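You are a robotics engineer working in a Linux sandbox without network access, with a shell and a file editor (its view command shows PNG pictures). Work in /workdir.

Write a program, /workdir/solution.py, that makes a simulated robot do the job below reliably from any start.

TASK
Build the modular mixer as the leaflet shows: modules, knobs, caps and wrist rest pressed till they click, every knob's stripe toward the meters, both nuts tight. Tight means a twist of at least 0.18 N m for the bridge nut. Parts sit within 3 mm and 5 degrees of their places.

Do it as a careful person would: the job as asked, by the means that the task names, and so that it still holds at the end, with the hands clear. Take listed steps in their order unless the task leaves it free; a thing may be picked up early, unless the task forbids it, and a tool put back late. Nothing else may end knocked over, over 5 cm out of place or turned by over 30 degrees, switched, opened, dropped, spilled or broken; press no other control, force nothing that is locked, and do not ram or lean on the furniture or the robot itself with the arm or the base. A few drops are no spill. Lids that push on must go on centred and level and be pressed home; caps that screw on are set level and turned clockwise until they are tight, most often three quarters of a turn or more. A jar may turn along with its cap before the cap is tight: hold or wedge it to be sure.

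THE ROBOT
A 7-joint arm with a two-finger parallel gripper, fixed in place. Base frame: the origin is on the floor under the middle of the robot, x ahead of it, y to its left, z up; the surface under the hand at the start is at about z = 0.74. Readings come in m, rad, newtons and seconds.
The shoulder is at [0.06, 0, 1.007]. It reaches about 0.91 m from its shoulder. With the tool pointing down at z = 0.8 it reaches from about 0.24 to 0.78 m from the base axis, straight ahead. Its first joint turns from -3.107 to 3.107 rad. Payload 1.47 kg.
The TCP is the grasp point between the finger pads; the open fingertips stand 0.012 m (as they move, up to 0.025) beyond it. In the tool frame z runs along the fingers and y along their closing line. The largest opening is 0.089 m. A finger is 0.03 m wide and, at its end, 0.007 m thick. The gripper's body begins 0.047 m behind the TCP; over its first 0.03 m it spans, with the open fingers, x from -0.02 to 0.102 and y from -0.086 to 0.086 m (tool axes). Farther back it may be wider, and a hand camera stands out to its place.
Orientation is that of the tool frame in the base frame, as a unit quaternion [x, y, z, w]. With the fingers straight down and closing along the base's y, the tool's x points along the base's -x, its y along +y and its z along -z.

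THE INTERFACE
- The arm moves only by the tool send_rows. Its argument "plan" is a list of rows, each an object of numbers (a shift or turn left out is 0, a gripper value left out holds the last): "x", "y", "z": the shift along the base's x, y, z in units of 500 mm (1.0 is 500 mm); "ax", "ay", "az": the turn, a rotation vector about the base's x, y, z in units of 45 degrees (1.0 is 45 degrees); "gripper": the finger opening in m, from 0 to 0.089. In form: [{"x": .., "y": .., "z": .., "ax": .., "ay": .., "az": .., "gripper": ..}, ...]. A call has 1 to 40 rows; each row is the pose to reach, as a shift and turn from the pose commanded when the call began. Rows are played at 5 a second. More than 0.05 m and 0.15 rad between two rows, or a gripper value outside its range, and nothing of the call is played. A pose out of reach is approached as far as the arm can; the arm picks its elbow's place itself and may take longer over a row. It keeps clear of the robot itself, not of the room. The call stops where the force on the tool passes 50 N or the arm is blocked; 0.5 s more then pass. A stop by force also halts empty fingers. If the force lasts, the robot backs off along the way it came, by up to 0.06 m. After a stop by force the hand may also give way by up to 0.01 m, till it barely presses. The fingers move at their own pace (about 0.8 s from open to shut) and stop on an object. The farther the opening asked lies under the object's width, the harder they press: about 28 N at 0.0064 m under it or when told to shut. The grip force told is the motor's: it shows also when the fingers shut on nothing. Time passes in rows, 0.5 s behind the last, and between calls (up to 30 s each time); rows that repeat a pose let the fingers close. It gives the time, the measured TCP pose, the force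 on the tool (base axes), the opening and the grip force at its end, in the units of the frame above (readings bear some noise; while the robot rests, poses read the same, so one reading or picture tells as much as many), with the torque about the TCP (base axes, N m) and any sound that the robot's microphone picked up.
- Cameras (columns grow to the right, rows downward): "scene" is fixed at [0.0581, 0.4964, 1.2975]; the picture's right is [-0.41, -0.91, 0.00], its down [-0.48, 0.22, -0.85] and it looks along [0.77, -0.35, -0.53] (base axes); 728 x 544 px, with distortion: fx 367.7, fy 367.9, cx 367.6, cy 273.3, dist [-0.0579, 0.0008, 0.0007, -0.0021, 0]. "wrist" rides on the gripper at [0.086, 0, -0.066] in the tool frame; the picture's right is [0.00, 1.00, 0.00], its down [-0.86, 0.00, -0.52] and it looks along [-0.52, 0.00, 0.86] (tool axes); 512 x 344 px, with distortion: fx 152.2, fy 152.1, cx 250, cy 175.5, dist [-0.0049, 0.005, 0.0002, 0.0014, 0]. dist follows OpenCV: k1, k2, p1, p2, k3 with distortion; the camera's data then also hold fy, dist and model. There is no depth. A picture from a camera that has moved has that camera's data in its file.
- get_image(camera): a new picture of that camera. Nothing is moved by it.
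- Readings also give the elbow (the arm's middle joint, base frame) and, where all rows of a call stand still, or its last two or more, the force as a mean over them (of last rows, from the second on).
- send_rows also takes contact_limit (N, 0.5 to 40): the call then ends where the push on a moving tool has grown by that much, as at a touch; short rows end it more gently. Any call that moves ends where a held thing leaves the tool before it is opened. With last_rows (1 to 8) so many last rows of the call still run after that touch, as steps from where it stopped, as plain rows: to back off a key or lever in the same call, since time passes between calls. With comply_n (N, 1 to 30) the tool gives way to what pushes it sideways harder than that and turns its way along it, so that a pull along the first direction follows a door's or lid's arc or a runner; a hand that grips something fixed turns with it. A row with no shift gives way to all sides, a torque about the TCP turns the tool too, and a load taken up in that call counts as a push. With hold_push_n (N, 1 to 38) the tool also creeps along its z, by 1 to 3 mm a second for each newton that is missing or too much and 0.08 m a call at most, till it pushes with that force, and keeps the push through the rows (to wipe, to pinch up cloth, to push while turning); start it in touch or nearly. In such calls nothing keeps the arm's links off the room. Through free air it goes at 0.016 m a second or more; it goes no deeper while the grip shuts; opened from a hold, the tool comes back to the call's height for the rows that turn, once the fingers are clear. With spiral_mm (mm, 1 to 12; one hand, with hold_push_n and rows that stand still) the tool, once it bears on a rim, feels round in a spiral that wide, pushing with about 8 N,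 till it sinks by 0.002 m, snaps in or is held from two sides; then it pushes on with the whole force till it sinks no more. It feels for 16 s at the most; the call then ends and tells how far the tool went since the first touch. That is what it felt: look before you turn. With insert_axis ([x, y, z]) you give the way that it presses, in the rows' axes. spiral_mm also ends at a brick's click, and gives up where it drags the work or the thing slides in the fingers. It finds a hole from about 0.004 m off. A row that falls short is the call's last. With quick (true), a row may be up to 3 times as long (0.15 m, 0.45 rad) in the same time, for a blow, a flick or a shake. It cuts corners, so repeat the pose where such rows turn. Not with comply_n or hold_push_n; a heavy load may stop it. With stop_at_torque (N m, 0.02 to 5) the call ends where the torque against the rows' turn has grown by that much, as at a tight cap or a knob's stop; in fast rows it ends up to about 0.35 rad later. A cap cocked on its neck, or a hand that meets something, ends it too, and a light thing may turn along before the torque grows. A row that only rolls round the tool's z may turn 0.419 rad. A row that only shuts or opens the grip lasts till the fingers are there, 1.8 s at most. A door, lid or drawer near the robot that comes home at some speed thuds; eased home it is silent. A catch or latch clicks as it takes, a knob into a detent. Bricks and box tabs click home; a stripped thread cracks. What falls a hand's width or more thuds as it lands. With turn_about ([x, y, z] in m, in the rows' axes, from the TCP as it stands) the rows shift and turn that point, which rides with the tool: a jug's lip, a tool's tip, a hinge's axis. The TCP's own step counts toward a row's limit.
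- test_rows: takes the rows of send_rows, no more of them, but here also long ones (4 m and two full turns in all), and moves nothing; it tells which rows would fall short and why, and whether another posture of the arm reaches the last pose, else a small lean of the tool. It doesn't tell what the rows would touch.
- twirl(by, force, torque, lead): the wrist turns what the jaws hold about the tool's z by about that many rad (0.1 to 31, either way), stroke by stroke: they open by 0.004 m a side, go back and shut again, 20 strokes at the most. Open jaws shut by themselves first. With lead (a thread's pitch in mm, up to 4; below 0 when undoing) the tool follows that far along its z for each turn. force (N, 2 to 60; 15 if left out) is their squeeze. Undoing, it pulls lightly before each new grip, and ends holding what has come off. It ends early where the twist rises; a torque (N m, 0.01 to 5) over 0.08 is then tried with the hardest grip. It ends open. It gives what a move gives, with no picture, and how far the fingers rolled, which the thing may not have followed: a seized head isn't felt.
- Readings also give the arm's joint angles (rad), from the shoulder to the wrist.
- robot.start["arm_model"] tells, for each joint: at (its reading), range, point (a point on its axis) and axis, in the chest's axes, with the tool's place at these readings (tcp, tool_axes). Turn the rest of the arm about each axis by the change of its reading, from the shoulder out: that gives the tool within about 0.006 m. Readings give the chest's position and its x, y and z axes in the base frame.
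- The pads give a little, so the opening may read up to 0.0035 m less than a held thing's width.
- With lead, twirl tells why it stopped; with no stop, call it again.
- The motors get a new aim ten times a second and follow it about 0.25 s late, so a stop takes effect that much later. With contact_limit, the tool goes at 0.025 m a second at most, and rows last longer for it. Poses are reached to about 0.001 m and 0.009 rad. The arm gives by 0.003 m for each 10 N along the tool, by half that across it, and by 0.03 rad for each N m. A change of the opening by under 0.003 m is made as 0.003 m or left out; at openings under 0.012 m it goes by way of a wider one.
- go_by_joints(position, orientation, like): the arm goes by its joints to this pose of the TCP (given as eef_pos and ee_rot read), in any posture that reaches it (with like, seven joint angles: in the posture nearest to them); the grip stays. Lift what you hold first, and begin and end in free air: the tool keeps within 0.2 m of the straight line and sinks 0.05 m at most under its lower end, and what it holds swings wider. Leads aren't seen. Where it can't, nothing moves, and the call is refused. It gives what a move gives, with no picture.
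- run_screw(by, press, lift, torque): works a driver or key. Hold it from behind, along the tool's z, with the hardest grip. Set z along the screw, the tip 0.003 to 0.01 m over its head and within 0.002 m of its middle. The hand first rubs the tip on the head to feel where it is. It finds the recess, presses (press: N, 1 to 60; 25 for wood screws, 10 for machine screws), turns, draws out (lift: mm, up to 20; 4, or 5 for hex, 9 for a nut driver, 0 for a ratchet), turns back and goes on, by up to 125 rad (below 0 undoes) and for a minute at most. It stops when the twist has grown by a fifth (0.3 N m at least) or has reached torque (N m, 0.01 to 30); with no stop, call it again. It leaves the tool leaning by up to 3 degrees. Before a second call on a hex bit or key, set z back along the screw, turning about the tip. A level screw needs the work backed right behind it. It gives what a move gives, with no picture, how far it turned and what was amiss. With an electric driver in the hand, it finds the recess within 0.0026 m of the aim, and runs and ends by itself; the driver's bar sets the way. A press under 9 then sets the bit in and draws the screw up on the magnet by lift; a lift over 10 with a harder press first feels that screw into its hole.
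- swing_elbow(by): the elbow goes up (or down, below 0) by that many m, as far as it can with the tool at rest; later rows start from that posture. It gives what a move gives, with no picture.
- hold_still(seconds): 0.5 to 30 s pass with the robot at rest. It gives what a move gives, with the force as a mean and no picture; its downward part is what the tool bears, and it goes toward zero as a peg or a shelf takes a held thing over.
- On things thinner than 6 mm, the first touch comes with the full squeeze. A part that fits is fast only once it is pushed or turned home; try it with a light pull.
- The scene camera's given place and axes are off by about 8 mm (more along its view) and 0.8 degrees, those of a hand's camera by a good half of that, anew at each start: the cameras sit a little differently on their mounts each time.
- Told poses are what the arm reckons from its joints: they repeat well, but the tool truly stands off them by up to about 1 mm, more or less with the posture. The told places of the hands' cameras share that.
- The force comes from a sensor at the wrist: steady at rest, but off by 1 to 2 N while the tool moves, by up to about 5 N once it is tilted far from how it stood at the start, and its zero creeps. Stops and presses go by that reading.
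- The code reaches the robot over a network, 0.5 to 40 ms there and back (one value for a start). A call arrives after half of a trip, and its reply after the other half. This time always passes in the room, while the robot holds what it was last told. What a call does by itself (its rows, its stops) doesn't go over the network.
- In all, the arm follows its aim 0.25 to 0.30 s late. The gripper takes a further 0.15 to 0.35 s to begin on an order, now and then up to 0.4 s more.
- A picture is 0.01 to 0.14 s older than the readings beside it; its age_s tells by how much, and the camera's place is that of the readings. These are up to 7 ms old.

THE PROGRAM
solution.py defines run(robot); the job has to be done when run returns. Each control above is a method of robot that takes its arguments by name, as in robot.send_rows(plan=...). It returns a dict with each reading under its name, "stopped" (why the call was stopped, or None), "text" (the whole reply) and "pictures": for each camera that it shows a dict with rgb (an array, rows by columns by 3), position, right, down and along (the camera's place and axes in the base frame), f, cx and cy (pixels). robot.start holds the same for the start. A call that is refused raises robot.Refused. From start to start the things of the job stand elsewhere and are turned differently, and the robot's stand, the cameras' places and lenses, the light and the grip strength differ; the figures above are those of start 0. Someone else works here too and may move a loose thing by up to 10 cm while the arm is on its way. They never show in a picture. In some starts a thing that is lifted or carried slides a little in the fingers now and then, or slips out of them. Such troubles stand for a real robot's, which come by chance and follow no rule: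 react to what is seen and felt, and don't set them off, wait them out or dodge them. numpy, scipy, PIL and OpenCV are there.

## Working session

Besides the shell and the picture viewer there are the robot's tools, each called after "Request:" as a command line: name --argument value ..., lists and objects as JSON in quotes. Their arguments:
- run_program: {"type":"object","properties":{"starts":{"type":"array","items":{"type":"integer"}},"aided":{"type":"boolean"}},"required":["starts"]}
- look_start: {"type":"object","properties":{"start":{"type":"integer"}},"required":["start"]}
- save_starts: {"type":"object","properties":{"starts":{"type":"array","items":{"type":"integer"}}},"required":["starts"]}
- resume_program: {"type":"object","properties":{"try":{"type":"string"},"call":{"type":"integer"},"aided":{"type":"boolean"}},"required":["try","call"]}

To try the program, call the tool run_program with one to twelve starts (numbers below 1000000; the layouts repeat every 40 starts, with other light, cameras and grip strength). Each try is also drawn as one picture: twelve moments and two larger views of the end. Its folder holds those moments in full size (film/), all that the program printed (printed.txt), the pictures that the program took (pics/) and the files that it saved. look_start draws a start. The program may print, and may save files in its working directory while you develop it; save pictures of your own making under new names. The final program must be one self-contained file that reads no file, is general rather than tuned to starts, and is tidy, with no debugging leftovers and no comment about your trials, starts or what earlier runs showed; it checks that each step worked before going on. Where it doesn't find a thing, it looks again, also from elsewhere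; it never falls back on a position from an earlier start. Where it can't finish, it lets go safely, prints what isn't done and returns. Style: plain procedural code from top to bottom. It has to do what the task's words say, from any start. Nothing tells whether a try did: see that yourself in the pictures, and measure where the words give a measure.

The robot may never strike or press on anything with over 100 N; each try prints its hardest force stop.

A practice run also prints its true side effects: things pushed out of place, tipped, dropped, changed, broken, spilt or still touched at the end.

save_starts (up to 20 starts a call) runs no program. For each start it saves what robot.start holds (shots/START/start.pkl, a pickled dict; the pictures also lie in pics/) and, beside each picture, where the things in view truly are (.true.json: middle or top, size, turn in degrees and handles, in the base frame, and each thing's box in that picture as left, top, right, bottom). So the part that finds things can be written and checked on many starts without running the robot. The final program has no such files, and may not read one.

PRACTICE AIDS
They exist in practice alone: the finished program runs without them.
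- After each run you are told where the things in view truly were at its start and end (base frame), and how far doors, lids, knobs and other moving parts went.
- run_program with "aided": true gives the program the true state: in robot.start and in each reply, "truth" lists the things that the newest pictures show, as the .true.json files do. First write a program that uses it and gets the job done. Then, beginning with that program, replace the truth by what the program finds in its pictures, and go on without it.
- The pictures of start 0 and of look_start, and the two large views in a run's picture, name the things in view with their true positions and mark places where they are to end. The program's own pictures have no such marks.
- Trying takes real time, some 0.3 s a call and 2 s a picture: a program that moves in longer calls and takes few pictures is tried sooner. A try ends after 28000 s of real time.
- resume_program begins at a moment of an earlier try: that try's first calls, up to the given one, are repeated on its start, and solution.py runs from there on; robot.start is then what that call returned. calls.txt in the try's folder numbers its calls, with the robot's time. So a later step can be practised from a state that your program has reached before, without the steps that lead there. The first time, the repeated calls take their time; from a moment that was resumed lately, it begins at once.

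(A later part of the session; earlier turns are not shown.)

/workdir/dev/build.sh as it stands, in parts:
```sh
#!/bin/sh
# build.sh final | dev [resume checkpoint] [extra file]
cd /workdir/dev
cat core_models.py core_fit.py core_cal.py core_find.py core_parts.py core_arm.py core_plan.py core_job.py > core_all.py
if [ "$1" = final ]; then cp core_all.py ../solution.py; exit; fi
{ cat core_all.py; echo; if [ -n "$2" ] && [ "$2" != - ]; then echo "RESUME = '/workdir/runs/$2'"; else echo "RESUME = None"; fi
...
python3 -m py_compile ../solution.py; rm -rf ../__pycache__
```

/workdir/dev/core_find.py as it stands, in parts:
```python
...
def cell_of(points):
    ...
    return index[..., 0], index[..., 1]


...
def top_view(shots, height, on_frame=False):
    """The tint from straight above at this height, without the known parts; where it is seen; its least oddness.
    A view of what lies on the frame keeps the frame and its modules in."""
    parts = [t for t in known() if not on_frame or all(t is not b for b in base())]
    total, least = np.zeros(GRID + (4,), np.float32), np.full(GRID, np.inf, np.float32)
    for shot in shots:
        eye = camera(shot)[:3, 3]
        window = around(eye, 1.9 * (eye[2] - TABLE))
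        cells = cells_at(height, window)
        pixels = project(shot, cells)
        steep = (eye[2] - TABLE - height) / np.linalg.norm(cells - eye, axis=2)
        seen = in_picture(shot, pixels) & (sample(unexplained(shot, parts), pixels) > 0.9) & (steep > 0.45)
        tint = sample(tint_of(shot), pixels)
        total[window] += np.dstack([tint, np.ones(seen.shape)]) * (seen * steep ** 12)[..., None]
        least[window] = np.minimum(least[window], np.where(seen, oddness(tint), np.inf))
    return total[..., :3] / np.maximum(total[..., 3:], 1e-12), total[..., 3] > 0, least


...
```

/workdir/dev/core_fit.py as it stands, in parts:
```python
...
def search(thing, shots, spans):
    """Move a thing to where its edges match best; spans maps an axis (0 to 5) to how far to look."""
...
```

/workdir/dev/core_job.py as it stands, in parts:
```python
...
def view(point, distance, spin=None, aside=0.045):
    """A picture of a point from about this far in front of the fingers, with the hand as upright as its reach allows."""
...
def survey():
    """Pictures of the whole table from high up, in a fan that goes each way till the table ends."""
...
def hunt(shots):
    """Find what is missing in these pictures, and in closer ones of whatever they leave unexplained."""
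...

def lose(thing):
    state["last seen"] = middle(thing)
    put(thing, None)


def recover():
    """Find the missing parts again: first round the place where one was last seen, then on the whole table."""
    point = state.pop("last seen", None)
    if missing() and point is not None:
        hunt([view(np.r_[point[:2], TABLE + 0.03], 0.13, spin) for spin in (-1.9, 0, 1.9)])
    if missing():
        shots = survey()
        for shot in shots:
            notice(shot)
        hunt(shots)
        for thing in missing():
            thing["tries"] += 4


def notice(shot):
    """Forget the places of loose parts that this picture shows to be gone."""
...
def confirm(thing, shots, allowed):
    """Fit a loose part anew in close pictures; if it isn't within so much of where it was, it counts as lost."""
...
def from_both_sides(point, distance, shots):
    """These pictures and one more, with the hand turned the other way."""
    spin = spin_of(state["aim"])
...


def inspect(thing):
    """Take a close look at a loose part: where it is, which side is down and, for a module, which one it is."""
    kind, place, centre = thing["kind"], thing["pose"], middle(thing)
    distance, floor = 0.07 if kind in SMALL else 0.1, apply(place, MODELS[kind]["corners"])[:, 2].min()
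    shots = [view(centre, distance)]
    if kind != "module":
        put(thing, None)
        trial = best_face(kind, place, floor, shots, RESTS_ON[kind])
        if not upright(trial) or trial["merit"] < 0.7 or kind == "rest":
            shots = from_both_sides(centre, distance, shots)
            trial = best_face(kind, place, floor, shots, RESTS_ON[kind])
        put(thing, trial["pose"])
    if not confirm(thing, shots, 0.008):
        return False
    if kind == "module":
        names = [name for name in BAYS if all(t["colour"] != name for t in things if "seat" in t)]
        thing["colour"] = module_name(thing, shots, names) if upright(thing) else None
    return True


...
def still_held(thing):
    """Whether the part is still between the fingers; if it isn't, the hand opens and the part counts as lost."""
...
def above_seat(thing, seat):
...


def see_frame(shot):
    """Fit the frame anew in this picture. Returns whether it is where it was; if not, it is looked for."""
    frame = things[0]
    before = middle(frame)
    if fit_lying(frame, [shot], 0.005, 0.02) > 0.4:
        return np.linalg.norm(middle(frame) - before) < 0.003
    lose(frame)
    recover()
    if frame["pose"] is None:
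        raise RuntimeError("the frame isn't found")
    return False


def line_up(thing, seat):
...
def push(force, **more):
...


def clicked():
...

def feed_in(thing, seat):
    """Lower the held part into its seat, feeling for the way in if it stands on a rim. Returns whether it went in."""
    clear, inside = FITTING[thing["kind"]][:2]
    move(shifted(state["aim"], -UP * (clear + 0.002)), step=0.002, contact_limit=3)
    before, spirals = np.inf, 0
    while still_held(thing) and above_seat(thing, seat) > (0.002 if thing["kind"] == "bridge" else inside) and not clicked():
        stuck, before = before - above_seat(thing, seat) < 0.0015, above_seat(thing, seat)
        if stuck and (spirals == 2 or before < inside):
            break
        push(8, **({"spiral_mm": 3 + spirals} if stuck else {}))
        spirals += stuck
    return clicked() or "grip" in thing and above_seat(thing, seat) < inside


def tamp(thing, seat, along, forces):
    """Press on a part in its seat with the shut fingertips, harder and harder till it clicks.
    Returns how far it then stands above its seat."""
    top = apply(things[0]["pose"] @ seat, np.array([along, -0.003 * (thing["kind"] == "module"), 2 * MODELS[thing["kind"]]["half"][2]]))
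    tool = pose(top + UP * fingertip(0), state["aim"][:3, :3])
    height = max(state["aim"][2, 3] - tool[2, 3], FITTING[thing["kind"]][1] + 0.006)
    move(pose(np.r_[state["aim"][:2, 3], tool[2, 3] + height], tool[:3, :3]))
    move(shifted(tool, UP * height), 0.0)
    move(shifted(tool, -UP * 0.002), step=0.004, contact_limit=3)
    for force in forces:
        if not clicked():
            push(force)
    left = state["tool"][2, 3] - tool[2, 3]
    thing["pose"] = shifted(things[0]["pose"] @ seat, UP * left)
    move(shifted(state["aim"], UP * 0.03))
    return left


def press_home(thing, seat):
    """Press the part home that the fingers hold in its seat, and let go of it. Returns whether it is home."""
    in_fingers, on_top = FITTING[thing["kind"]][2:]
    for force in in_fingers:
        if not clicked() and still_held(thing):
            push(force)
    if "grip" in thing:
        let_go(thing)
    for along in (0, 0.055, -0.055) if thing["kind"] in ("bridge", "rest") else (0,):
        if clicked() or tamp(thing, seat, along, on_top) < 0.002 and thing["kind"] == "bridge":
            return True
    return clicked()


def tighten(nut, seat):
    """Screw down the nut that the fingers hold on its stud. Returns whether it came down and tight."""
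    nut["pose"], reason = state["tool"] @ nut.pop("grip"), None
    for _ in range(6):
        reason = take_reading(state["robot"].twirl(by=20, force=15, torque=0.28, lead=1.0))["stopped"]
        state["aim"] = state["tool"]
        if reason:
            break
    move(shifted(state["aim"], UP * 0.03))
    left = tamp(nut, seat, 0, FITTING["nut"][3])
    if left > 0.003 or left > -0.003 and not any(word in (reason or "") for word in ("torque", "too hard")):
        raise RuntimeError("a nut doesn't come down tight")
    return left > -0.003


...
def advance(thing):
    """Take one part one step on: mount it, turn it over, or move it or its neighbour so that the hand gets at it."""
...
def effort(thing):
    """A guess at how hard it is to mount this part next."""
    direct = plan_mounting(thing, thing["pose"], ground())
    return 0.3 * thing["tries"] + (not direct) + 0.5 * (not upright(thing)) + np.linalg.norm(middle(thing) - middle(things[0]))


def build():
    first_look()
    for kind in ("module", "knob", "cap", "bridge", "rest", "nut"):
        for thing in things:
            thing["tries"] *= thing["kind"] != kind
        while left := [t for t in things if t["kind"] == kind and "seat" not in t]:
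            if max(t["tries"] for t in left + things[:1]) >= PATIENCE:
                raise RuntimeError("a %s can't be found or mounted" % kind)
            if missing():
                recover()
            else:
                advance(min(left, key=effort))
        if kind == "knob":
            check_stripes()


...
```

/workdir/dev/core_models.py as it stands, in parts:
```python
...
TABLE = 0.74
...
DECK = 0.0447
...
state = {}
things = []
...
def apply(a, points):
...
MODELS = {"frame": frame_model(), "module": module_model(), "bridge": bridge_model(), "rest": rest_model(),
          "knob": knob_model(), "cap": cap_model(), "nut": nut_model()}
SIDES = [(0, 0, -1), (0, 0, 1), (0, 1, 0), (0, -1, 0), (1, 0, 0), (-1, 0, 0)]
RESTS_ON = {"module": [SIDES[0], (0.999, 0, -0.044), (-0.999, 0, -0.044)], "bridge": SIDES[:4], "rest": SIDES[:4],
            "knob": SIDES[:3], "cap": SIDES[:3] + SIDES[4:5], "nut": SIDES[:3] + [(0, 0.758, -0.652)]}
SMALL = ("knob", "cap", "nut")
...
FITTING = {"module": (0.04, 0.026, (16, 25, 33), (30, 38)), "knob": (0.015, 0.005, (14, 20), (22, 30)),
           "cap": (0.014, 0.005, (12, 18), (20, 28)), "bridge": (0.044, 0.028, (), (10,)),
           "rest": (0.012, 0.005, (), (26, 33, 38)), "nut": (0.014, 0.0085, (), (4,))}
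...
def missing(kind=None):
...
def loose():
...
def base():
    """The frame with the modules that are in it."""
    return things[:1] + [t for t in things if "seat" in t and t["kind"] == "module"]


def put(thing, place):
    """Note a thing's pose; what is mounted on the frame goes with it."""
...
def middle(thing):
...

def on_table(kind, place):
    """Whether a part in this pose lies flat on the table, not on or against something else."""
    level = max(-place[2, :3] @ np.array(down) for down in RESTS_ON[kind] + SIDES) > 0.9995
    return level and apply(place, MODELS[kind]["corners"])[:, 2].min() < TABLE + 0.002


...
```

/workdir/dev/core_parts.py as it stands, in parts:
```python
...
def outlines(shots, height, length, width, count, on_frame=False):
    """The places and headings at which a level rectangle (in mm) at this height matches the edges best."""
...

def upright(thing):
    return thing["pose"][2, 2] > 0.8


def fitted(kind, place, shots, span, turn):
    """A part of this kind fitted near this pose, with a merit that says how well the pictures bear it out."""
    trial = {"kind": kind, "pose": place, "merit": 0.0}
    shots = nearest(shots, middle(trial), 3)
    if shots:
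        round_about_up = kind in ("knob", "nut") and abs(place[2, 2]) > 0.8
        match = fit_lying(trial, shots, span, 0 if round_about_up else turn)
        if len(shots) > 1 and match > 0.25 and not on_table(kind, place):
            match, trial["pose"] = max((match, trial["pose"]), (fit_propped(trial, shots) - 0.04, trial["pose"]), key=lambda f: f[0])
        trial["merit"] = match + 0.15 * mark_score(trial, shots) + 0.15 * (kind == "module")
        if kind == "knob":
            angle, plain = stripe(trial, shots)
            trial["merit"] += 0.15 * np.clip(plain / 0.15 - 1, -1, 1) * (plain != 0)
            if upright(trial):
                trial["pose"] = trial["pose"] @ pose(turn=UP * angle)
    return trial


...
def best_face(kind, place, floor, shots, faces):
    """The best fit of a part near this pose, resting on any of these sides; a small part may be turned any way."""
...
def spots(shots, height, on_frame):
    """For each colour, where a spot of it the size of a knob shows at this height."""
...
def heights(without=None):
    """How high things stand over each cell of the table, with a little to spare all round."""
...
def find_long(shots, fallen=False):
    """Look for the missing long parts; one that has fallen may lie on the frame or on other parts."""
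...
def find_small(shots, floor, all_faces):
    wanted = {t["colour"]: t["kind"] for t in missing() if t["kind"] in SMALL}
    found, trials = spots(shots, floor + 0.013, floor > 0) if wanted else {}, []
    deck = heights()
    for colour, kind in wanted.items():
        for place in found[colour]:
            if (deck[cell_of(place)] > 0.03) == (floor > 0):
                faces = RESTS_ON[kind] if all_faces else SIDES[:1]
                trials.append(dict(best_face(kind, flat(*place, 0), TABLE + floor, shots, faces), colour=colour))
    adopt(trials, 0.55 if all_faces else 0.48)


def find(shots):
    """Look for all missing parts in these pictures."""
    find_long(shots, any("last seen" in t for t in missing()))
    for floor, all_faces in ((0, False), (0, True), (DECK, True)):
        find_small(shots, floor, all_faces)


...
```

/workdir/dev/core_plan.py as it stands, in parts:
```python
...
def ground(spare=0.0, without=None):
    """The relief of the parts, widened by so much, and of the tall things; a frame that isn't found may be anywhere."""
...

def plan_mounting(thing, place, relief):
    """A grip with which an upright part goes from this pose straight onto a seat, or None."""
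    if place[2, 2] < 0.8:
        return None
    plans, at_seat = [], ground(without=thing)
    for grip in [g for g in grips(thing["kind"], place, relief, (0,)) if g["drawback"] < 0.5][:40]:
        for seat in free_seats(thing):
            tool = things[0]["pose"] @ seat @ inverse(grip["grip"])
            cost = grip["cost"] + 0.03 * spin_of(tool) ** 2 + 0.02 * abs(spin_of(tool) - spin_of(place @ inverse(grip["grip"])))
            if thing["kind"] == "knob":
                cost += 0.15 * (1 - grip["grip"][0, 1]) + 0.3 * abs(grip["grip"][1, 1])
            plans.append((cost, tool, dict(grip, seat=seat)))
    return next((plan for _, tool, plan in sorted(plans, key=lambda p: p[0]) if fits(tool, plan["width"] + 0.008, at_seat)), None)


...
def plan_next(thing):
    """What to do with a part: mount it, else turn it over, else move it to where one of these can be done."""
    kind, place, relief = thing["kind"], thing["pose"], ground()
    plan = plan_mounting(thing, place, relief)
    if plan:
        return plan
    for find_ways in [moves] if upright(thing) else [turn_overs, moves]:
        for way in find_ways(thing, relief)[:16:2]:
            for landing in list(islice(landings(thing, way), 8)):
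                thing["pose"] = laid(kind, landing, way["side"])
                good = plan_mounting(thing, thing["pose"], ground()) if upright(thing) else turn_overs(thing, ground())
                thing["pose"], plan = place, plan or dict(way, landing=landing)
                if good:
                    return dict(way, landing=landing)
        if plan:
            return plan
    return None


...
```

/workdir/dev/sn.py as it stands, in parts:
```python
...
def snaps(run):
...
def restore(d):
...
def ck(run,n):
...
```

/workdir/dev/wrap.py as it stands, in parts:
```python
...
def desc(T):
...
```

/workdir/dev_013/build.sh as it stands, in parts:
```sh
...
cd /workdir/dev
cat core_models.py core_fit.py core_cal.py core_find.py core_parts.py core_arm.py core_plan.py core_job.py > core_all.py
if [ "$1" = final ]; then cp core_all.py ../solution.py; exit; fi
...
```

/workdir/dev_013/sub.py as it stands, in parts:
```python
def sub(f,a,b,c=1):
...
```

```bash
cd /workdir; cat dev/sn.py; cat dev/sub.py; export OMP_NUM_THREADS=1; sh dev/build.sh dev; time python3 dev/q1.py 014_start94:493,495,497; ls runs | wc -l; df -h /workdir | tail -1
```

```text
FILES=['core_all.py','devtools.py']
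exec(open('/workdir/dev/load.py').read())
import zlib
def snaps(run):
    out={}
    with open('/workdir/runs/%s/snaps.pkl'%run,'rb') as f:
        while True:
            try: d=pickle.load(f)
            except EOFError: break
            out[d['n']]=d
    return out
def shot_of(d):
    s=dict(d['shot']); s['rgb']=np.float32(cv2.imdecode(d['png'],1)); s.pop('tint',None); return s
def restore(d):
    import copy
    things[:]=copy.deepcopy(d['things']); state['mount']=d['mount']
    if d['table'] is not None: state['table']=d['table']
    return shot_of(d)
def ck(run,n):
    f=max((g for g in glob.glob('/workdir/runs/%s/ck*.z'%run) if int(g[-6:-2])<=n),default=None) or min(glob.glob('/workdir/runs/%s/ck*.z'%run))
    d=pickle.loads(zlib.decompress(open(f,'rb').read())); state.update(d['state']); things[:]=d['things']; return f
def pic(d,scale=2,marks=True):
    s=restore(d); im=overlay(s,things if marks else [],scale); cv2.putText(im,str(d['n']),(5,20),0,0.7,(0,255,255),2); return im
if __name__=='__main__' and len(sys.argv)>2 and sys.argv[0].endswith('sn.py'):
    ims=[]; S={}
    sc=float(sys.argv[1])
    for a in sys.argv[2:]:
        if '_' in a: S=snaps(a); continue
        n=min(S,key=lambda k:abs(k-int(a.rstrip('r')))); ims.append(pic(S[n],sc,not a.endswith('r')))
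    tile(ims,1 if len(ims)==1 else 2 if len(ims)<=4 or sc>1.1 else 3)
def sub(f,a,b,c=1):
    f='/workdir/dev/'+f; s=open(f).read(); assert a in s,(f,a); assert c!=1 or s.count(a)==1,('many',f,a); open(f,'w').write(s.replace(a,b))
014_start94:493,495,497 21s
  NOT FOUND bridge
62
/dev/vda        252G  5.4G   76G   7% /
real	0m21.733s
user	0m21.596s
sys	0m0.224s
```

View /workdir/v/t.png

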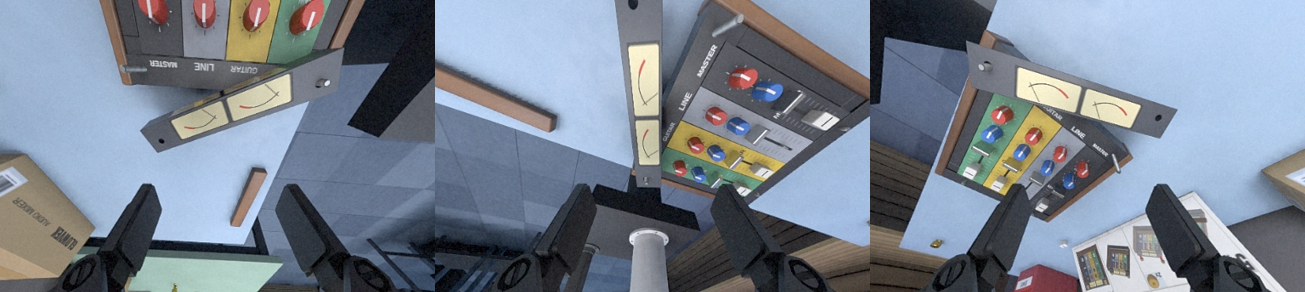

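```bash
cd /workdir; export OMP_NUM_THREADS=1; cat > dev/q2.py <<'E'
exec(open('/workdir/dev/sn.py').read())
run='014_start94'; S=snaps(run); ns=[493,495,497]; ck(run,ns[0]); state['misled']=[]
shots=[restore(S[n]) for n in ns]
print([ (u['name'],u['centre'],u['yaw'],u['tilt']) for u in S[497]['truth'] if 'bridge' in u['name'] or 'frame' in u['name']])
print(desc(things[0]['pose']))
for lift in (0,8,24,42,60):
    print(lift,[np.round(o,3) for o in outlines(shots,31+lift,207,35,4+lift//5,lift>0)])
E
python3 dev/q2.py
```

```text
[('mixer frame', [0.455, 0.035, 0.783], 1.0, 0), ('meter bridge', [0.445, 0.175, 0.799], 27.0, 4)]
(467.2 -13.3 740.0 | 8.6 -0.0 0.0)
0 [array([0.414, 0.16 , 0.48 ]), array([0.474, 0.148, 0.   ]), array([0.466, 0.188, 0.48 ]), array([0.434, 0.148, 0.   ])]
8 [array([0.466, 0.186, 0.48 ]), array([0.35 , 0.01 , 1.614]), array([0.47 , 0.146, 0.   ]), array([0.422, 0.162, 0.48 ]), array([0.35 , 0.03 , 1.614])]
24 [array([0.43 , 0.17 , 0.436]), array([0.454, 0.178, 0.48 ]), array([0.358, 0.034, 1.614]), array([0.358, 0.058, 1.571]), array([0.354, 0.126, 0.48 ]), array([0.446, 0.15 , 0.044]), array([0.478, 0.058, 1.614]), array([0.462, 0.15 , 0.044])]
42 [array([0.442, 0.174, 0.48 ]), array([0.37 , 0.062, 1.571]), array([0.454, 0.158, 0.654]), array([0.358, 0.126, 0.567]), array([0.406, 0.158, 0.48 ]), array([0.426, 0.166, 0.48 ]), array([0.35 , 0.058, 1.833]), array([0.382, 0.11 , 0.   ]), array([0.478, 0.066, 1.658]), array([0.474, 0.086, 1.658]), array([0.398, 0.066, 1.527]), array([0.45 , 0.138, 2.967])]
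60 [array([0.406, 0.154, 0.524]), array([0.434, 0.15 , 0.044]), array([0.43 , 0.174, 0.349]), array([0.386, 0.09 , 1.004]), array([0.41 , 0.114, 0.087]), array([0.326, 0.086, 1.745]), array([0.354, 0.09 , 1.876]), array([0.478, 0.098, 1.702]), array([0.39 , 0.142, 0.567]), array([0.434, 0.134, 3.054]), array([0.434, 0.118, 0.044]), array([0.45 , 0.15 , 0.742]), array([0.39 , 0.158, 0.305]), array([0.386, 0.074, 1.091]), array([0.37 , 0.098, 2.051]), array([0.514, 0.094, 1.571])]
```

```bash
cd /workdir; grep -n "PRESS\|FEED" runs/018_start140/log.txt | head; awk '/PRESS.*False/{print NR; exit}' runs/018_start140/log.txt; n=$(awk '/PRESS.*False/{print NR; exit}' runs/018_start140/log.txt); sed -n "$((n-32)),$((n+6))p" runs/018_start140/log.txt | cut -c1-190
```

```text
59:FEED module1.guitar True
72:PRESS module1.guitar False 
100:FEED module2.master True
105:PRESS module2.master True : snap
144:FEED module3.mic True
149:PRESS module3.mic True : snap
260:FEED module4.line True
265:PRESS module4.line True : snap
72
  #35 4 t101 p[496.0 193.8 819.7] F[-0.3 -0.1 0.1] Tz0.01 w19.9 g0 j7 -1.14 j3 0.2 joints allow a turn about the tool's z of: [4.363, -2.618]
  #36 5{'contact_limit': 6} t103 p[495.6 193.8 804.6] F[0.1 0.1 0.0] Tz0.01 w19.9 g0 j7 -1.13 j3 0.2 joints allow a turn about the tool's z of: [4.887, -2.618]
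  #37 3 t105 p[495.5 193.8 804.7] F[0.0 0.1 -0.1] Tz0.01 w8.2 g28 j7 -1.13 j3 0.2 joints allow a turn about the tool's z of: [4.887, -2.618]
  #38 31 t112 p[543.4 -13.1 860.3] F[-0.2 0.4 -2.5] Tz0.01 w8.2 g28 j7 1.48 j3 -0.2 joints allow a turn about the tool's z of: [1.571, -4.538]
frame @39 0.82 (-1.1 0.2 0.0|-0.0 0.0 0.0) ERR[-0.2 -0.3 -0.5|-0.0] tilt 0 mixe
grip @39 module1.guitar 0.77 change (0.1 0.1 -0.5|0.1 -0.1 -0.0) ERR[-0.5 0.1 0.2|-0.3] tilt 0 guit
  #40 2 t113 p[543.3 -14.4 851.5] F[0.1 0.2 -2.0] Tz0.01 w8.2 g28 j7 1.47 j3 -0.2 joints allow a turn about the tool's z of: [1.571, -4.538]
  #41 2 t114 p[544.0 -13.6 851.8] F[-0.1 0.2 -2.2] Tz0.01 w8.2 g28 j7 1.46 j3 -0.2 joints allow a turn about the tool's z of: [1.571, -4.538]
  #42 2 t115 p[544.0 -13.6 851.9] F[-0.1 0.1 -2.4] Tz0.01 w8.2 g28 j7 1.47 j3 -0.2 joints allow a turn about the tool's z of: [1.571, -4.712]
  #43 2 t116 p[542.8 -13.0 852.0] F[0.2 0.3 -2.5] Tz0.00 w8.2 g28 j7 1.47 j3 -0.2 joints allow a turn about the tool's z of: [1.571, -4.538]
lined True (0.4 0.8 39.9|-0.3 -0.0 -0.0)
  #44 23{'contact_limit': 3} t117 p[543.4 -12.9 845.2] F[0.0 0.3 -2.5] Tz0.01 w8.2 g28 j7 1.47 j3 -0.2 joints allow a turn about the tool's z of: [2.269, -4.712] stopped in row 5: TOUCH; the
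      above 33.1
  #45 6{'hold_push_n': 8} t119 p[542.2 -13.3 842.9] F[-6.4 -0.8 5.4] Tz0.04 w8.2 g28 j7 1.46 j3 -0.2 joints allow a turn about the tool's z of: [2.269, -4.712]
      above 30.8
  #46 6{'hold_push_n': 8} t121 p[542.1 -13.4 842.8] F[-8.3 0.0 6.3] Tz0.04 w8.2 g28 j7 1.46 j3 -0.2 joints allow a turn about the tool's z of: [2.269, -4.712]
      above 30.7
  #47 6{'hold_push_n': 8, 'spiral_mm': np.int64(3)} t125 p[540.1 -12.9 823.6] F[0.1 0.2 -1.4] Tz0.03 w8.2 g28 j7 1.47 j3 -0.2 joints allow a turn about the tool's z of: [2.269, -4.712] the t
      above 12.5
FEED module1.guitar True
  #48 6{'hold_push_n': 16} t126 p[542.6 -12.8 823.3] F[-4.0 -0.6 13.9] Tz0.06 w8.2 g28 j7 1.47 j3 -0.2 joints allow a turn about the tool's z of: [2.269, -5.236]
  #49 6{'hold_push_n': 25} t128 p[542.9 -12.8 823.2] F[-8.3 -0.2 22.0] Tz0.06 w8.2 g28 j7 1.47 j3 -0.2 joints allow a turn about the tool's z of: [2.269, -5.236]
  #50 6{'hold_push_n': 33} t130 p[545.5 -12.7 822.9] F[-8.1 -0.1 32.2] Tz0.05 w8.2 g29 j7 1.47 j3 -0.2 joints allow a turn about the tool's z of: [2.269, -5.236]
  #51 3 t132 p[545.1 -12.7 823.0] F[-0.2 0.3 0.0] Tz0.02 w17.5 g0 j7 1.47 j3 -0.2 joints allow a turn about the tool's z of: [2.269, -5.236]
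  #52 4 t134 p[540.6 -13.4 844.7] F[-0.1 0.2 -0.2] Tz0.01 w17.5 g0 j7 1.48 j3 -0.2 joints allow a turn about the tool's z of: [2.269, -4.712]
  #53 2 t135 p[540.0 -12.4 860.8] F[0.1 0.1 -0.4] Tz0.00 w17.5 g0 j7 1.48 j3 -0.2 joints allow a turn about the tool's z of: [1.571, -4.712]
  #54 2 t136 p[543.4 -13.7 860.9] F[-0.3 0.2 -0.3] Tz0.02 w0.0 g23 j7 1.48 j3 -0.2 joints allow a turn about the tool's z of: [1.571, -4.712]
  #55 10{'contact_limit': 3} t138 p[544.1 -13.8 840.0] F[-0.6 -0.1 0.8] Tz0.02 w0.0 g22 j7 1.47 j3 -0.2 joints allow a turn about the tool's z of: [2.269, -4.712] stopped in row 8: TOUCH; th
  #56 6{'hold_push_n': 30} t140 p[547.7 -13.5 839.6] F[-7.7 0.8 29.5] Tz0.04 w0.0 g22 j7 1.46 j3 -0.2 joints allow a turn about the tool's z of: [2.269, -4.712]
  #57 6{'hold_push_n': 38} t142 p[548.1 -13.5 839.6] F[-11.2 0.8 37.5] Tz0.05 w0.0 g22 j7 1.46 j3 -0.2 joints allow a turn about the tool's z of: [2.269, -5.236]
  #58 2 t143 p[543.4 -14.2 847.5] F[0.0 0.2 -0.2] Tz0.01 w0.0 g22 j7 1.47 j3 -0.2 joints allow a turn about the tool's z of: [2.269, -4.712]
tamp module1.guitar 10.8
PRESS module1.guitar False 
ADVANCE module2.None tries 0 call 58
  #59 21 t148 p[469.8 299.6 869.8] F[-0.2 0.2 -0.1] Tz0.00 w88.9 g0 j7 1.61 j3 0.1 joints allow a turn about the tool's z of: [1.571, -5.236]
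confirm @60 module2.None True 0.96 (495.5 263.0 739.8|-88.3 0.0 0.0) moved 0.1 ERR[0.5 1.0 0.2|-0.3] tilt 0 mast
inspect module2.master (495.5 263.0 739.8|-88.3 0.0 0.0) ERR[0.5 1.0 0.2|-0.3] tilt 0 mast
PLAN module2.master cost 0.32 w8 tilt 0 spin 1.1 seat (66.0 -3.0 7.7|0.0 0.0 0.0) 0.2s
  #61 25 t155 p[492.8 262.2 840.6] F[-0.1 0.1 0.0] Tz0.01 w55.0 g0 j7 -0.95 j3 0.4 joints allow a turn about the tool's z of: [4.189, -2.618]
```

```bash
cd /workdir; n=$(awk '/ADVANCE nut/{print NR; exit}' runs/018_start145/log.txt); sed -n "$((n)),$((n+42))p" runs/018_start145/log.txt | cut -c1-260
```

```text
ADVANCE nut19.gold tries 0 call 488
  #489 29 t1049 p[503.6 -324.5 818.1] F[-0.2 -0.4 0.4] Tz0.01 w88.9 g0 j7 0.14 j3 -0.3 joints allow a turn about the tool's z of: [3.491, -3.84]
confirm @490 nut19.gold True 0.84 (531.0 -359.0 740.0|0.0 0.0 0.0) moved 0.0 
inspect nut19.gold (531.0 -359.0 740.0|0.0 0.0 0.0) 
PLAN nut19.gold cost 0.30 w26 tilt 0 spin -0.1 seat (-87.5 106.3 75.0|-150.0 0.0 0.0) 0.5s
  #491 8 t1052 p[532.5 -359.7 805.6] F[0.2 0.0 0.7] Tz0.01 w72.8 g0 j7 0.02 j3 -0.3 joints allow a turn about the tool's z of: [3.491, -3.665]
confirm @492 nut19.gold True 0.86 (531.1 -359.0 740.0|0.0 0.0 0.0) moved 0.1 
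  #493 2 t1054 p[532.5 -359.7 805.7] F[0.0 -0.2 0.6] Tz0.01 w38.1 g0 j7 0.02 j3 -0.3 joints allow a turn about the tool's z of: [3.491, -3.665]
  #494 3 t1056 p[531.7 -359.2 792.7] F[-0.2 -0.1 0.7] Tz0.01 w38.1 g0 j7 0.02 j3 -0.2 joints allow a turn about the tool's z of: [3.491, -3.665]
  #495 6{'contact_limit': 6} t1057 p[531.8 -359.2 770.9] F[-0.1 -0.3 0.6] Tz0.01 w38.1 g0 j7 0.01 j3 -0.2 joints allow a turn about the tool's z of: [3.491, -3.665]
  #496 3 t1059 p[531.7 -359.2 770.9] F[-0.4 -0.4 0.6] Tz0.02 w25.5 g28 j7 0.01 j3 -0.2 joints allow a turn about the tool's z of: [3.491, -3.665]
  #497 18 t1063 p[593.8 -110.9 868.2] F[0.0 -0.2 0.2] Tz0.01 w25.5 g28 j7 0.03 j3 -0.1 joints allow a turn about the tool's z of: [3.665, -3.665]
frame @498 0.61 (0.7 -0.2 -0.0|-0.2 0.0 -0.0) ERR[-0.2 0.2 -0.5|-0.4] tilt 0 mixe
grip @498 nut19.gold 0.72 change (0.5 0.1 -0.2|-0.0 1.4 0.3) 
  #499 2 t1064 p[593.0 -111.7 859.4] F[-0.2 -0.1 0.1] Tz0.01 w25.5 g28 j7 0.04 j3 -0.1 joints allow a turn about the tool's z of: [3.665, -3.316]
  #500 2 t1066 p[593.0 -110.2 859.3] F[-0.2 -0.1 -0.2] Tz0.01 w25.5 g28 j7 0.04 j3 -0.1 joints allow a turn about the tool's z of: [3.665, -3.316]
  #501 2 t1066 p[592.3 -110.9 858.9] F[0.1 -0.2 0.0] Tz0.01 w25.5 g28 j7 0.04 j3 -0.1 joints allow a turn about the tool's z of: [3.665, -3.316]
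lined True (-0.0 0.3 13.5|-0.0 -0.0 -0.0)
  #502 10{'contact_limit': 3} t1068 p[592.9 -111.2 852.4] F[-0.2 0.0 0.7] Tz0.03 w25.3 g27 j7 0.03 j3 -0.1 joints allow a turn about the tool's z of: [3.665, -3.665] stopped in row 6: TOUCH; the commanded pose now lies on the row's line, as far along as the to
      above 7.0
FEED nut19.gold True
  #503 twirl{'by': 20, 'force': 15, 'torque': 0.28, 'lead': 1.0} t1134 p[592.9 -111.1 850.1] F[0.1 0.0 0.6] Tz-0.01 w38.5 g0 j7 3.06 j3 -0.8 fingers rolled: 19.024 strokes: 7
  #504 twirl{'by': 20, 'force': 15, 'torque': 0.28, 'lead': 1.0} t1199 p[593.5 -111.6 847.0] F[0.1 0.0 0.4] Tz0.01 w38.5 g0 j7 3.06 j3 -0.8 fingers rolled: 15.708 strokes: 6
  #505 twirl{'by': 20, 'force': 15, 'torque': 0.28, 'lead': 1.0} t1233 p[593.6 -111.8 846.3] F[0.0 0.1 0.5] Tz0.01 w38.5 g0 j7 0.34 j3 -0.3 fingers rolled: 3.176 strokes: 4 stopped: the twist at the wrist rose to the torque asked for
  #506 2 t1234 p[593.2 -111.4 876.6] F[-0.1 -0.4 0.6] Tz0.00 w38.5 g0 j7 0.35 j3 -0.3 joints allow a turn about the tool's z of: [3.142, -3.665]
  #507 2 t1235 p[593.1 -111.5 876.2] F[-0.2 -0.5 0.4] Tz0.00 w38.5 g0 j7 0.35 j3 -0.3 joints allow a turn about the tool's z of: [3.142, -3.665]
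  #508 2 t1236 p[592.5 -111.0 876.1] F[0.1 -0.1 0.2] Tz0.00 w0.0 g23 j7 0.35 j3 -0.3 joints allow a turn about the tool's z of: [3.142, -3.665]
  #509 7{'contact_limit': 3} t1238 p[592.1 -111.2 857.2] F[-0.2 -0.3 0.3] Tz0.01 w0.0 g22 j7 0.34 j3 -0.3 joints allow a turn about the tool's z of: [3.316, -3.665] stopped in row 7: TOUCH; the commanded pose now lies on the row's line, as far along as the too
  #510 6{'hold_push_n': 4} t1240 p[592.3 -111.3 857.2] F[-1.7 0.1 4.2] Tz0.00 w0.0 g23 j7 0.34 j3 -0.3 joints allow a turn about the tool's z of: [3.316, -3.665]
  #511 2 t1240 p[591.7 -111.2 885.1] F[0.1 -0.2 0.3] Tz0.01 w0.0 g23 j7 0.35 j3 -0.3 joints allow a turn about the tool's z of: [3.142, -3.665]
tamp nut19.gold 1.5
ADVANCE nut20.gold tries 0 call 511
  #512 17 t1246 p[565.1 -341.6 818.8] F[-0.3 -0.2 0.6] Tz0.01 w88.9 g0 j7 0.30 j3 -0.4 joints allow a turn about the tool's z of: [3.142, -4.014]
confirm @513 nut20.gold True 0.85 (586.3 -380.3 740.0|0.0 0.0 0.0) moved 0.0 
inspect nut20.gold (586.3 -380.3 740.0|0.0 0.0 0.0) 
PLAN nut20.gold cost 0.30 w26 tilt 0 spin -0.2 seat (87.5 106.3 75.0|-150.0 0.0 0.0) 0.5s
  #514 8 t1250 p[587.2 -381.0 806.3] F[-0.3 -0.2 0.5] Tz0.01 w72.8 g0 j7 0.03 j3 -0.3 joints allow a turn about the tool's z of: [3.316, -3.491]
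confirm @515 nut20.gold True 0.86 (586.5 -380.3 740.0|0.0 0.0 0.0) moved 0.2 
  #516 2 t1251 p[587.2 -381.0 806.2] F[-0.1 -0.3 0.4] Tz0.01 w38.1 g0 j7 0.03 j3 -0.3 joints allow a turn about the tool's z of: [3.316, -3.491]
  #517 3 t1253 p[587.2 -380.8 793.4] F[0.1 -0.2 0.1] Tz0.01 w38.1 g0 j7 0.02 j3 -0.3 joints allow a turn about the tool's z of: [3.316, -3.491]
  #518 6{'contact_limit': 6} t1254 p[587.2 -380.7 770.7] F[0.1 -0.5 0.3] Tz0.01 w38.1 g0 j7 0.02 j3 -0.3 joints allow a turn about the tool's z of: [3.316, -3.491]
  #519 3 t1256 p[587.2 -380.7 770.6] F[0.1 -0.4 0.4] Tz0.01 w25.5 g28 j7 0.02 j3 -0.3 joints allow a turn about the tool's z of: [3.316, -3.491]
  #520 22 t1261 p[417.2 -110.2 868.2] F[0.2 -0.4 0.1] Tz0.00 w25.5 g28 j7 0.01 j3 -0.2 joints allow a turn about the tool's z of: [3.142, -3.142]
```

```bash
cd /workdir; cat dev/h1.py; export OMP_NUM_THREADS=1; python3 dev/h1.py module 018 | cut -c1-200 | head -60
```

```text
exec(open('/workdir/dev/sn.py').read())
import re
kind=sys.argv[1]; rows=[]
for run in sorted(sum((glob.glob('/workdir/runs/%s_start*'%p) for p in sys.argv[2:]),[])):
    log=open(run+'/log.txt').read().split('\n'); run=run.split('/')[-1]; ck(run,0); F=things[0]['pose']; R=F[:3,:3]
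    for j,l in enumerate(log):
        if l.startswith('lined True'):
            g=[x for x in log[j-12:j] if x.startswith('grip')]
            if not g or not g[-1].split()[2].startswith(kind): continue
            P=lambda x: np.array(re.search(r'p\[([^]]*)\]',x)[1].split(),float); Fo=lambda x: np.array(re.search(r'F\[([^]]*)\]',x)[1].split(),float)
            res=np.array(re.search(r'\(([^|]*)\|',l)[1].split(),float)
            k=j+1
            while k<len(log) and not log[k].startswith(('PRESS','ADVANCE','lined','tamp')): k+=1
            seg=log[j:k]; ab=[float(x.split()[1]) for x in seg if 'above' in x[:14]]; sp=sum('spiral' in x for x in seg)
            mv=[x for x in seg if x.startswith('  #') and ' g2' in x and 'w0.0' not in x]
            if not mv: continue
            d=(P(mv[-1])-P(log[j-1]))@R; f=Fo(mv[-1])@R
            rows.append((run[4:],g[-1].split()[2][:10],np.degrees(heading(R[:,0])),res,ab,sp,d,f))
for r in rows:
    if r[5] or len(rows)<30: print(r[0],r[1],'yaw %.0f'%r[2],'res',r[3][:2],'above',r[4][:5],'sp',r[5],'end',r[6][:2].round(1),'F',r[7].round(0))
A=np.array([(r[2],*r[3][:2],r[4][0] if r[4] else 0,r[5],*r[6][:2],*r[7]) for r in rows]); print(len(A),'spirals in',(A[:,4]>0).sum())
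print('first touch',np.sort(A[:,3]).round(0).astype(int).tolist())
for lo,hi in((-135,-20),(45,135),(135,181),(-181,-135),(-20,45)):
    a=A[(A[:,0]>=lo)&(A[:,0]<hi)]
    if len(a): print(lo,hi,len(a),'spir',(a[:,4]>0).sum(),'final offset mean',(a[:,1:3]+a[:,5:7]).mean(0).round(1),'sd',(a[:,1:3]+a[:,5:7]).std(0).round(1),'F',a[:,7:].mean(0).round(1))
start140 module1.gu yaw 92 res [0.4 0.8] above [33.1, 30.8, 30.7, 12.5] sp 1 end [ 0.2 -2.7] F [ 0.  8. 32.]
start140 module2.ma yaw 92 res [0.1 0.1] above [33.5, 29.6, 29.2, 18.0] sp 1 end [-0.3  1.4] F [-1. 11. 24.]
start140 module3.mi yaw 92 res [1.2 0.1] above [33.2, 28.9, 28.4, 18.1] sp 1 end [-0.3  1.7] F [0. 1. 8.]
start140 module4.li yaw 92 res [ 0.4 -0.2] above [33.1, 30.6, 30.6, 17.2] sp 1 end [-0.  -0.3] F [-2. 14. 23.]
start146 module3.mi yaw 91 res [-0.  -0.7] above [34.1, 31.9, 31.6, 17.2] sp 1 end [0.8 0.3] F [-1. 16. 23.]
45 spirals in 5
first touch [20, 24, 24, 24, 24, 24, 24, 24, 24, 24, 24, 24, 25, 25, 25, 25, 25, 25, 25, 25, 25, 25, 25, 26, 26, 26, 26, 26, 26, 26, 27, 27, 27, 27, 27, 28, 28, 28, 28, 29, 33, 33, 33, 34, 34]
-135 -20 36 spir 0 final offset mean [0.1 0.6] sd [0.5 0.4] F [  1.3 -11.   23.5]
45 135 5 spir 5 final offset mean [0.5 0.1] sd [0.4 1.4] F [-0.6  9.9 22. ]
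135 181 4 spir 0 final offset mean [-0.2  0.5] sd [0.2 0.4] F [12.5  0.6 24.3]
```

```bash
cd /workdir; python3 dev/h1.py nut 018 015| cut -c1-200 | head -60; grep -h "tamp nut" runs/018*/log.txt runs/015*/log.txt | awk '{printf $3" "}'
```

```text
start1 nut19.gold yaw -90 res [ 0.1 -0.8] above [10.3, 10.1, 5.7] sp 1 end [-0.5 -2. ] F [ 0. -1.  0.]
start10 nut19.gold yaw -90 res [ 0.4 -0.5] above [10.1, 10.2, 6.0] sp 1 end [ 0.7 -4. ] F [-0. -1.  1.]
start12 nut20.gold yaw -93 res [0.2 0.1] above [10.1, 10.1, 5.8] sp 1 end [ 2.  -0.9] F [0. 0. 1.]
start13 nut19.gold yaw -90 res [-0.1  0.4] above [10.2, 10.5, 6.1] sp 1 end [-0.  -1.6] F [ 0.  0. -0.]
start13 nut20.gold yaw -90 res [ 0.  -0.3] above [10.7, 10.5, 6.1] sp 1 end [ 1.2 -0.8] F [-0.  2. -0.]
start17 nut20.gold yaw -90 res [-0.1  0.7] above [10.8, 10.7, 6.2] sp 1 end [ 1.9 -0.6] F [ 0. -0. -0.]
start7 nut20.gold yaw -101 res [0.2 0. ] above [10.2, 10.2, 5.6] sp 1 end [-0.2 -1.9] F [ 0. -0.  1.]
start7 nut19.gold yaw -101 res [-0.2 -0.1] above [10.9, 10.9, 6.4] sp 1 end [ 1.  -3.9] F [ 2. -0.  1.]
start71 nut20.gold yaw -90 res [ 0.2 -0.2] above [10.4, 10.3, 6.3] sp 1 end [1.1 0.2] F [0. 1. 1.]
start71 nut19.gold yaw -90 res [-0.3  0.2] above [10.2, 9.4, 6.1] sp 1 end [-0.4  0.5] F [-0. -1.  1.]
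start8 nut19.gold yaw -89 res [ 1.1 -0.6] above [10.7, 10.7, 6.7] sp 1 end [ 1.  -4.1] F [0. 0. 2.]
start141 nut20.gold yaw -97 res [-0.3 -0.2] above [10.8, 10.6, 6.4] sp 1 end [-1.6 -2.2] F [-1. -0.  1.]
start142 nut19.gold yaw -99 res [ 0.2 -0. ] above [10.6, 10.6, 6.5] sp 1 end [ 1.7 -0.1] F [-1. -0.  1.]
start144 nut19.gold yaw -95 res [-0.3 -0.2] above [10.8, 10.8, 6.2] sp 1 end [-2.   0.5] F [1. 1. 1.]
start145 nut20.gold yaw 180 res [ 0.1 -0.4] above [11.3, 10.5, 7.1] sp 1 end [ 0.8 -1. ] F [-0.  1.  1.]
start147 nut19.gold yaw -90 res [-0.8  0.5] above [10.7, 10.4, 6.2] sp 1 end [ 2.3 -0.1] F [ 0. -0.  0.]
start148 nut19.gold yaw -87 res [0.5 0.4] above [10.6, 10.5, 5.9] sp 1 end [ 0.3 -2.3] F [-0.  0.  0.]
start148 nut20.gold yaw -87 res [ 0.1 -0.2] above [10.8, 10.6, 6.5] sp 1 end [-1.4 -2. ] F [ 0. -0.  1.]
start149 nut20.gold yaw -76 res [-0.3 -0.1] above [10.7, 10.7, 6.3] sp 1 end [-0.6 -1.7] F [1. 1. 1.]
43 spirals in 19
first touch [5, 6, 6, 6, 6, 6, 6, 6, 7, 7, 7, 7, 7, 7, 7, 7, 7, 9, 9, 10, 10, 10, 10, 10, 10, 10, 10, 10, 11, 11, 11, 11, 11, 11, 11, 11, 11, 11, 11, 11, 11, 11, 12]
-135 -20 41 spir 18 final offset mean [-0.  -0.5] sd [1.2 1.6] F [-0.  -0.3  1.6]
135 181 2 spir 1 final offset mean [ 0.2 -0.4] sd [0.8 1. ] F [-0.   0.4  0.8]
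0.7 -6.2 1.0 1.8 1.5 1.1 0.9 0.9 1.3 1.5 1.2 0.9 -6.1 1.1 0.9 0.8 0.7 0.9 1.1 1.8 1.7 1.0 0.8 1.2 1.0 1.0 0.8 0.8 0.8 0.3 -0.0 0.4 0.5 1.0 0.7 1.1 1.2 1.0 1.0 -0.0 0.1 1.2 1.1 
```

```bash
cd /workdir; cat > /tmp/e1.py <<'E'
exec(open('/workdir/dev/sub.py').read())
sub('core_job.py','''def lose(thing):
    state["last seen"] = middle(thing)
    put(thing, None)
''','''def lose(thing):
    """Forget where a part is. If that was only a guess since it was last seen, the place is noted as misleading."""
    if "last seen" in thing:
        state["misled"].append((thing["kind"], middle(thing)))
    thing.setdefault("last seen", middle(thing))
    put(thing, None)
''')
sub('core_job.py','''    point = state.pop("last seen", None)
    if missing() and point is not None:
        hunt([view(np.r_[point[:2], TABLE + 0.03], 0.13, spin) for spin in (-1.9, 0, 1.9)])
    if missing():
        shots = survey()
        for shot in shots:
            notice(shot)
        hunt(shots)
        for thing in missing():
            thing["tries"] += 4
''','''    for point in [t["last seen"] for t in missing() if "last seen" in t][:1]:
        hunt([view(np.r_[point[:2], TABLE + 0.03], 0.13, spin) for spin in (-1.9, 0, 1.9)])
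    if missing():
        shots = survey()
        for shot in shots:
            notice(shot)
        hunt(shots)
        for thing in missing():
            thing["tries"] += 4
    for thing in loose():
        if "last seen" in thing and thing["pose"] is not None:
            thing["tries"] += 1
            inspect(thing)
''')
sub('core_job.py','''    shots = [view(centre, distance)]
    if kind != "module":
        put(thing, None)
        trial = best_face(kind, place, floor, shots, RESTS_ON[kind])
        if not upright(trial) or trial["merit"] < 0.7 or kind == "rest":
            shots = from_both_sides(centre, distance, shots)
            trial = best_face(kind, place, floor, shots, RESTS_ON[kind])
        put(thing, trial["pose"])
    if not confirm(thing, shots, 0.008):
        return False
''','''    shots, trials = [view(centre, distance)], []
    if propped(thing) or kind == "rest":
        shots = from_both_sides(centre, distance, shots)
    if kind in SMALL or kind != "module" and not propped(thing):
        put(thing, None)
        trial = best_face(kind, place, floor, shots, RESTS_ON[kind])
        if len(shots) == 1 and (not upright(trial) or trial["merit"] < 0.7):
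            shots = from_both_sides(centre, distance, shots)
            trial = best_face(kind, place, floor, shots, RESTS_ON[kind])
        put(thing, trial["pose"])
    if not confirm(thing, shots, 0.012 if propped(thing) else 0.008):
        return False
    thing.pop("last seen", None)
''')
sub('core_job.py','shots, trials = [view(centre, distance)], []','shots = [view(centre, distance)]')
sub('core_job.py','''    if frame["pose"] is None:
        raise RuntimeError("the frame isn't found")
    return False
''','''    if frame["pose"] is None:
        raise RuntimeError("the frame isn't found")
    del frame["last seen"]
    return False
''')
sub('core_job.py','''    """Lower the held part into its seat, feeling for the way in if it stands on a rim. Returns whether it went in."""
    clear, inside = FITTING[thing["kind"]][:2]
''','''    """Lower the held part into its seat, feeling for the way in if it stands on a rim, and push it as the fingers can.
    Returns whether it went in; a part that is wedged on the way has not."""
    clear, inside, forces = FITTING[thing["kind"]][:3]
''')
sub('core_job.py','''        spirals += stuck
    return clicked() or''','''        spirals += stuck
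    for force in forces:
        if not clicked() and still_held(thing) and above_seat(thing, seat) < inside:
            push(force)
            inside = 0.006
    return clicked() or''')
sub('core_job.py','''    """Press the part home that the fingers hold in its seat, and let go of it. Returns whether it is home."""
    in_fingers, on_top = FITTING[thing["kind"]][2:]
    for force in in_fingers:
        if not clicked() and still_held(thing):
            push(force)
    if "grip" in thing:''','''    """Let go of a part in its seat and press it home from above, unless it has clicked. Returns whether it is home."""
    if "grip" in thing:''')
sub('core_job.py','tamp(thing, seat, along, on_top) <','tamp(thing, seat, along) <')
sub('core_job.py','def tamp(thing, seat, along, forces):','def tamp(thing, seat, along=0.0):')
sub('core_job.py','''    for force in forces:
        if not clicked():
            push(force)
    left =''','''    for force in FITTING[thing["kind"]][3]:
        if not clicked():
            push(force)
    left =''')
sub('core_job.py','left = tamp(nut, seat, 0, FITTING["nut"][3])','left = tamp(nut, seat)')
sub('core_job.py','''    """A guess at how hard it is to mount this part next."""
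    direct = plan_mounting(thing, thing["pose"], ground())
    return 0.3 * thing["tries"] + (not direct) + 0.5 * (not upright(thing)) + np.linalg.norm(middle(thing) - middle(things[0]))
''','''    """A guess at how hard it is to mount this part next; one that lies on the frame or on another part comes first."""
    direct, way = plan_mounting(thing, thing["pose"], ground()), np.linalg.norm(middle(thing) - middle(things[0]))
    return 0.3 * thing["tries"] + (not direct) + 0.5 * (not upright(thing)) + way - 2.5 * propped(thing)
''')
sub('core_job.py','advance(min(left, key=effort))','advance(min(left + [t for t in loose() if propped(t)], key=effort))')
sub('core_plan.py','''    """A grip with which an upright part goes from this pose straight onto a seat, or None."""
    if place[2, 2] < 0.8:
        return None
    plans,''','''    """A grip with which a part that stands upright on the table goes straight onto a seat, or None."""
    if not upright(thing) or propped(thing):
        return None
    place, plans,''')
sub('core_plan.py','place, plans, at_seat = [], ground(without=thing)','place, plans, at_seat = thing["pose"], [], ground(without=thing)')
sub('core_plan.py','def plan_mounting(thing, place, relief):','def plan_mounting(thing, relief):')
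sub('core_plan.py','plan = plan_mounting(thing, place, relief)','plan = plan_mounting(thing, relief)')
sub('core_plan.py','plan_mounting(thing, thing["pose"], ground())','plan_mounting(thing, ground())')
sub('core_job.py','plan_mounting(thing, thing["pose"], ground())','plan_mounting(thing, ground())')
sub('core_plan.py','[moves] if upright(thing) else [turn_overs, moves]','[moves] if upright(thing) or propped(thing) else [turn_overs, moves]')
sub('core_models.py','''def on_table(kind, place):
    """Whether a part in this pose lies flat on the table, not on or against something else."""
    level = max(-place[2, :3] @ np.array(down) for down in RESTS_ON[kind] + SIDES) > 0.9995
    return level and apply(place, MODELS[kind]["corners"])[:, 2].min() < TABLE + 0.002
''','''def upright(thing):
    return thing["pose"][2, 2] > 0.8


def propped(thing):
    """Whether a part lies on or against something else, not flat on the table."""
    kind, place = thing["kind"], thing["pose"]
    level = max(-place[2, :3] @ np.array(down) for down in RESTS_ON[kind] + SIDES) > 0.9995
    return not level or apply(place, MODELS[kind]["corners"])[:, 2].min() > TABLE + 0.002
''')
sub('core_parts.py','''def upright(thing):
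    return thing["pose"][2, 2] > 0.8


''','')
sub('core_parts.py','and not on_table(kind, place):','and propped(trial):')
sub('core_models.py','''    """The frame with the modules that are in it."""
    return things[:1] + [t for t in things if "seat" in t and t["kind"] == "module"]''','''    """The frame with the long parts that are mounted on it."""
    return things[:1] + [t for t in things if "seat" in t and t["kind"] not in SMALL]''')
sub('core_find.py','keeps the frame and its modules in','keeps the frame and its long parts in')
sub('core_parts.py','''    wanted = {t["colour"]: t["kind"] for t in missing() if t["kind"] in SMALL}
    found, trials = spots(shots, floor + 0.013, floor > 0) if wanted else {}, []
    deck = heights()
    for colour, kind in wanted.items():
        for place in found[colour]:
            if (deck[cell_of(place)] > 0.03) == (floor > 0):
''','''    """Look for the missing small parts on what stands about so high: the table, the frame's deck or the bridge."""
    wanted = {t["colour"]: t["kind"] for t in missing() if t["kind"] in SMALL}
    found, trials = spots(shots, floor + 0.013, floor > 0) if wanted else {}, []
    relief = heights()
    for colour, kind in wanted.items():
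        for place in found[colour]:
            if -0.01 < relief[cell_of(place)] - floor < 0.028:
''')
sub('core_parts.py','''    find_long(shots, any("last seen" in t for t in missing()))
    for floor, all_faces in ((0, False), (0, True), (DECK, True)):
        find_small(shots, floor, all_faces)
''','''    fallen = any("last seen" in t for t in missing())
    find_long(shots, fallen)
    for floor, all_faces in [(0, False), (0, True)] + [(DECK, True), (DECK + 0.03, True)] * fallen:
        find_small(shots, floor, all_faces)
''')
E
python3 /tmp/e1.py; sh dev/build.sh dev; grep -n "plan_mounting\|on_table" dev/*.py | grep -v core_all; python3 dev/h1.py module 018 >/dev/null; grep -h -A1 "FEED module.* True" runs/018*/log.txt | grep -c push; python3 - <<'E'
import re,glob
for f in sorted(glob.glob('/workdir/runs/018*/log.txt')):
    L=open(f).read().split('\n')
    for j,l in enumerate(L):
        if l.startswith('FEED module') and 'True' in l:
            z=lambda x: float(re.search(r'p\[([^]]*)\]',x)[1].split()[2])
            ab=float(L[j-1].split()[1]); z0=z(L[j-2]); out=[]
            k=j+1
            while 'hold_push' in L[k]: out.append(round(ab+z(L[k])-z0,1)); k+=1
            print(ab,out,end=' | ')
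E
```

```text
dev/core_job.py:431:    direct, way = plan_mounting(thing, ground()), np.linalg.norm(middle(thing) - middle(things[0]))
dev/core_plan.py:107:def plan_mounting(thing, relief):
dev/core_plan.py:186:    plan = plan_mounting(thing, relief)
dev/core_plan.py:193:                good = plan_mounting(thing, ground()) if upright(thing) else turn_overs(thing, ground())
45
12.5 [12.2, 12.1, 11.8] | 18.0 [8.9, -0.9] | 18.1 [17.3, 0.3] | 17.2 [6.4, -0.5] | 18.8 [9.3, -0.2] | 24.1 [10.4, -0.5] | 19.3 [9.5, -0.5] | 20.2 [10.0, 0.5] | 19.3 [10.1, 0.7] | 24.7 [10.6, 0.0] | 25.1 [11.3, 0.6] | 18.8 [6.8, 0.1] | 23.7 [9.2, -1.1] | 18.1 [7.3, -0.4] | 24.3 [11.0, -0.3] | 25.6 [11.2, -0.5] | 18.9 [9.4, -0.1] | 24.6 [10.4, -0.3] | 25.6 [11.7, -0.3] | 24.5 [10.9, -0.7] | 24.9 [10.7, 0.1] | 19.1 [9.4, -0.1] | 19.6 [9.8, 0.2] | 24.7 [10.5, 0.0] | 17.2 [10.2, -0.1] | 18.5 [9.2, -0.5] | 24.0 [10.3, -0.5] | 24.3 [10.4, -0.3] | 24.2 [10.0, -0.7] | 24.7 [10.1, -0.3] | 23.7 [9.6, -1.0] | 24.5 [10.1, -0.6] | 18.6 [6.8, -0.2] | 24.4 [10.6, -0.5] | 24.9 [10.6, -0.2] | 25.0 [10.3, -0.2] | 25.0 [9.8, -0.6] | 25.7 [11.1, -0.7] | 18.8 [7.7, -0.2] | 19.6 [8.9, -0.2] | 25.1 [10.5, 0.0] | 19.8 [10.2, 0.8] | 23.5 [10.1, -0.5] | 24.6 [10.4, 0.0] | 18.1 [6.4, -0.5] | 
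```

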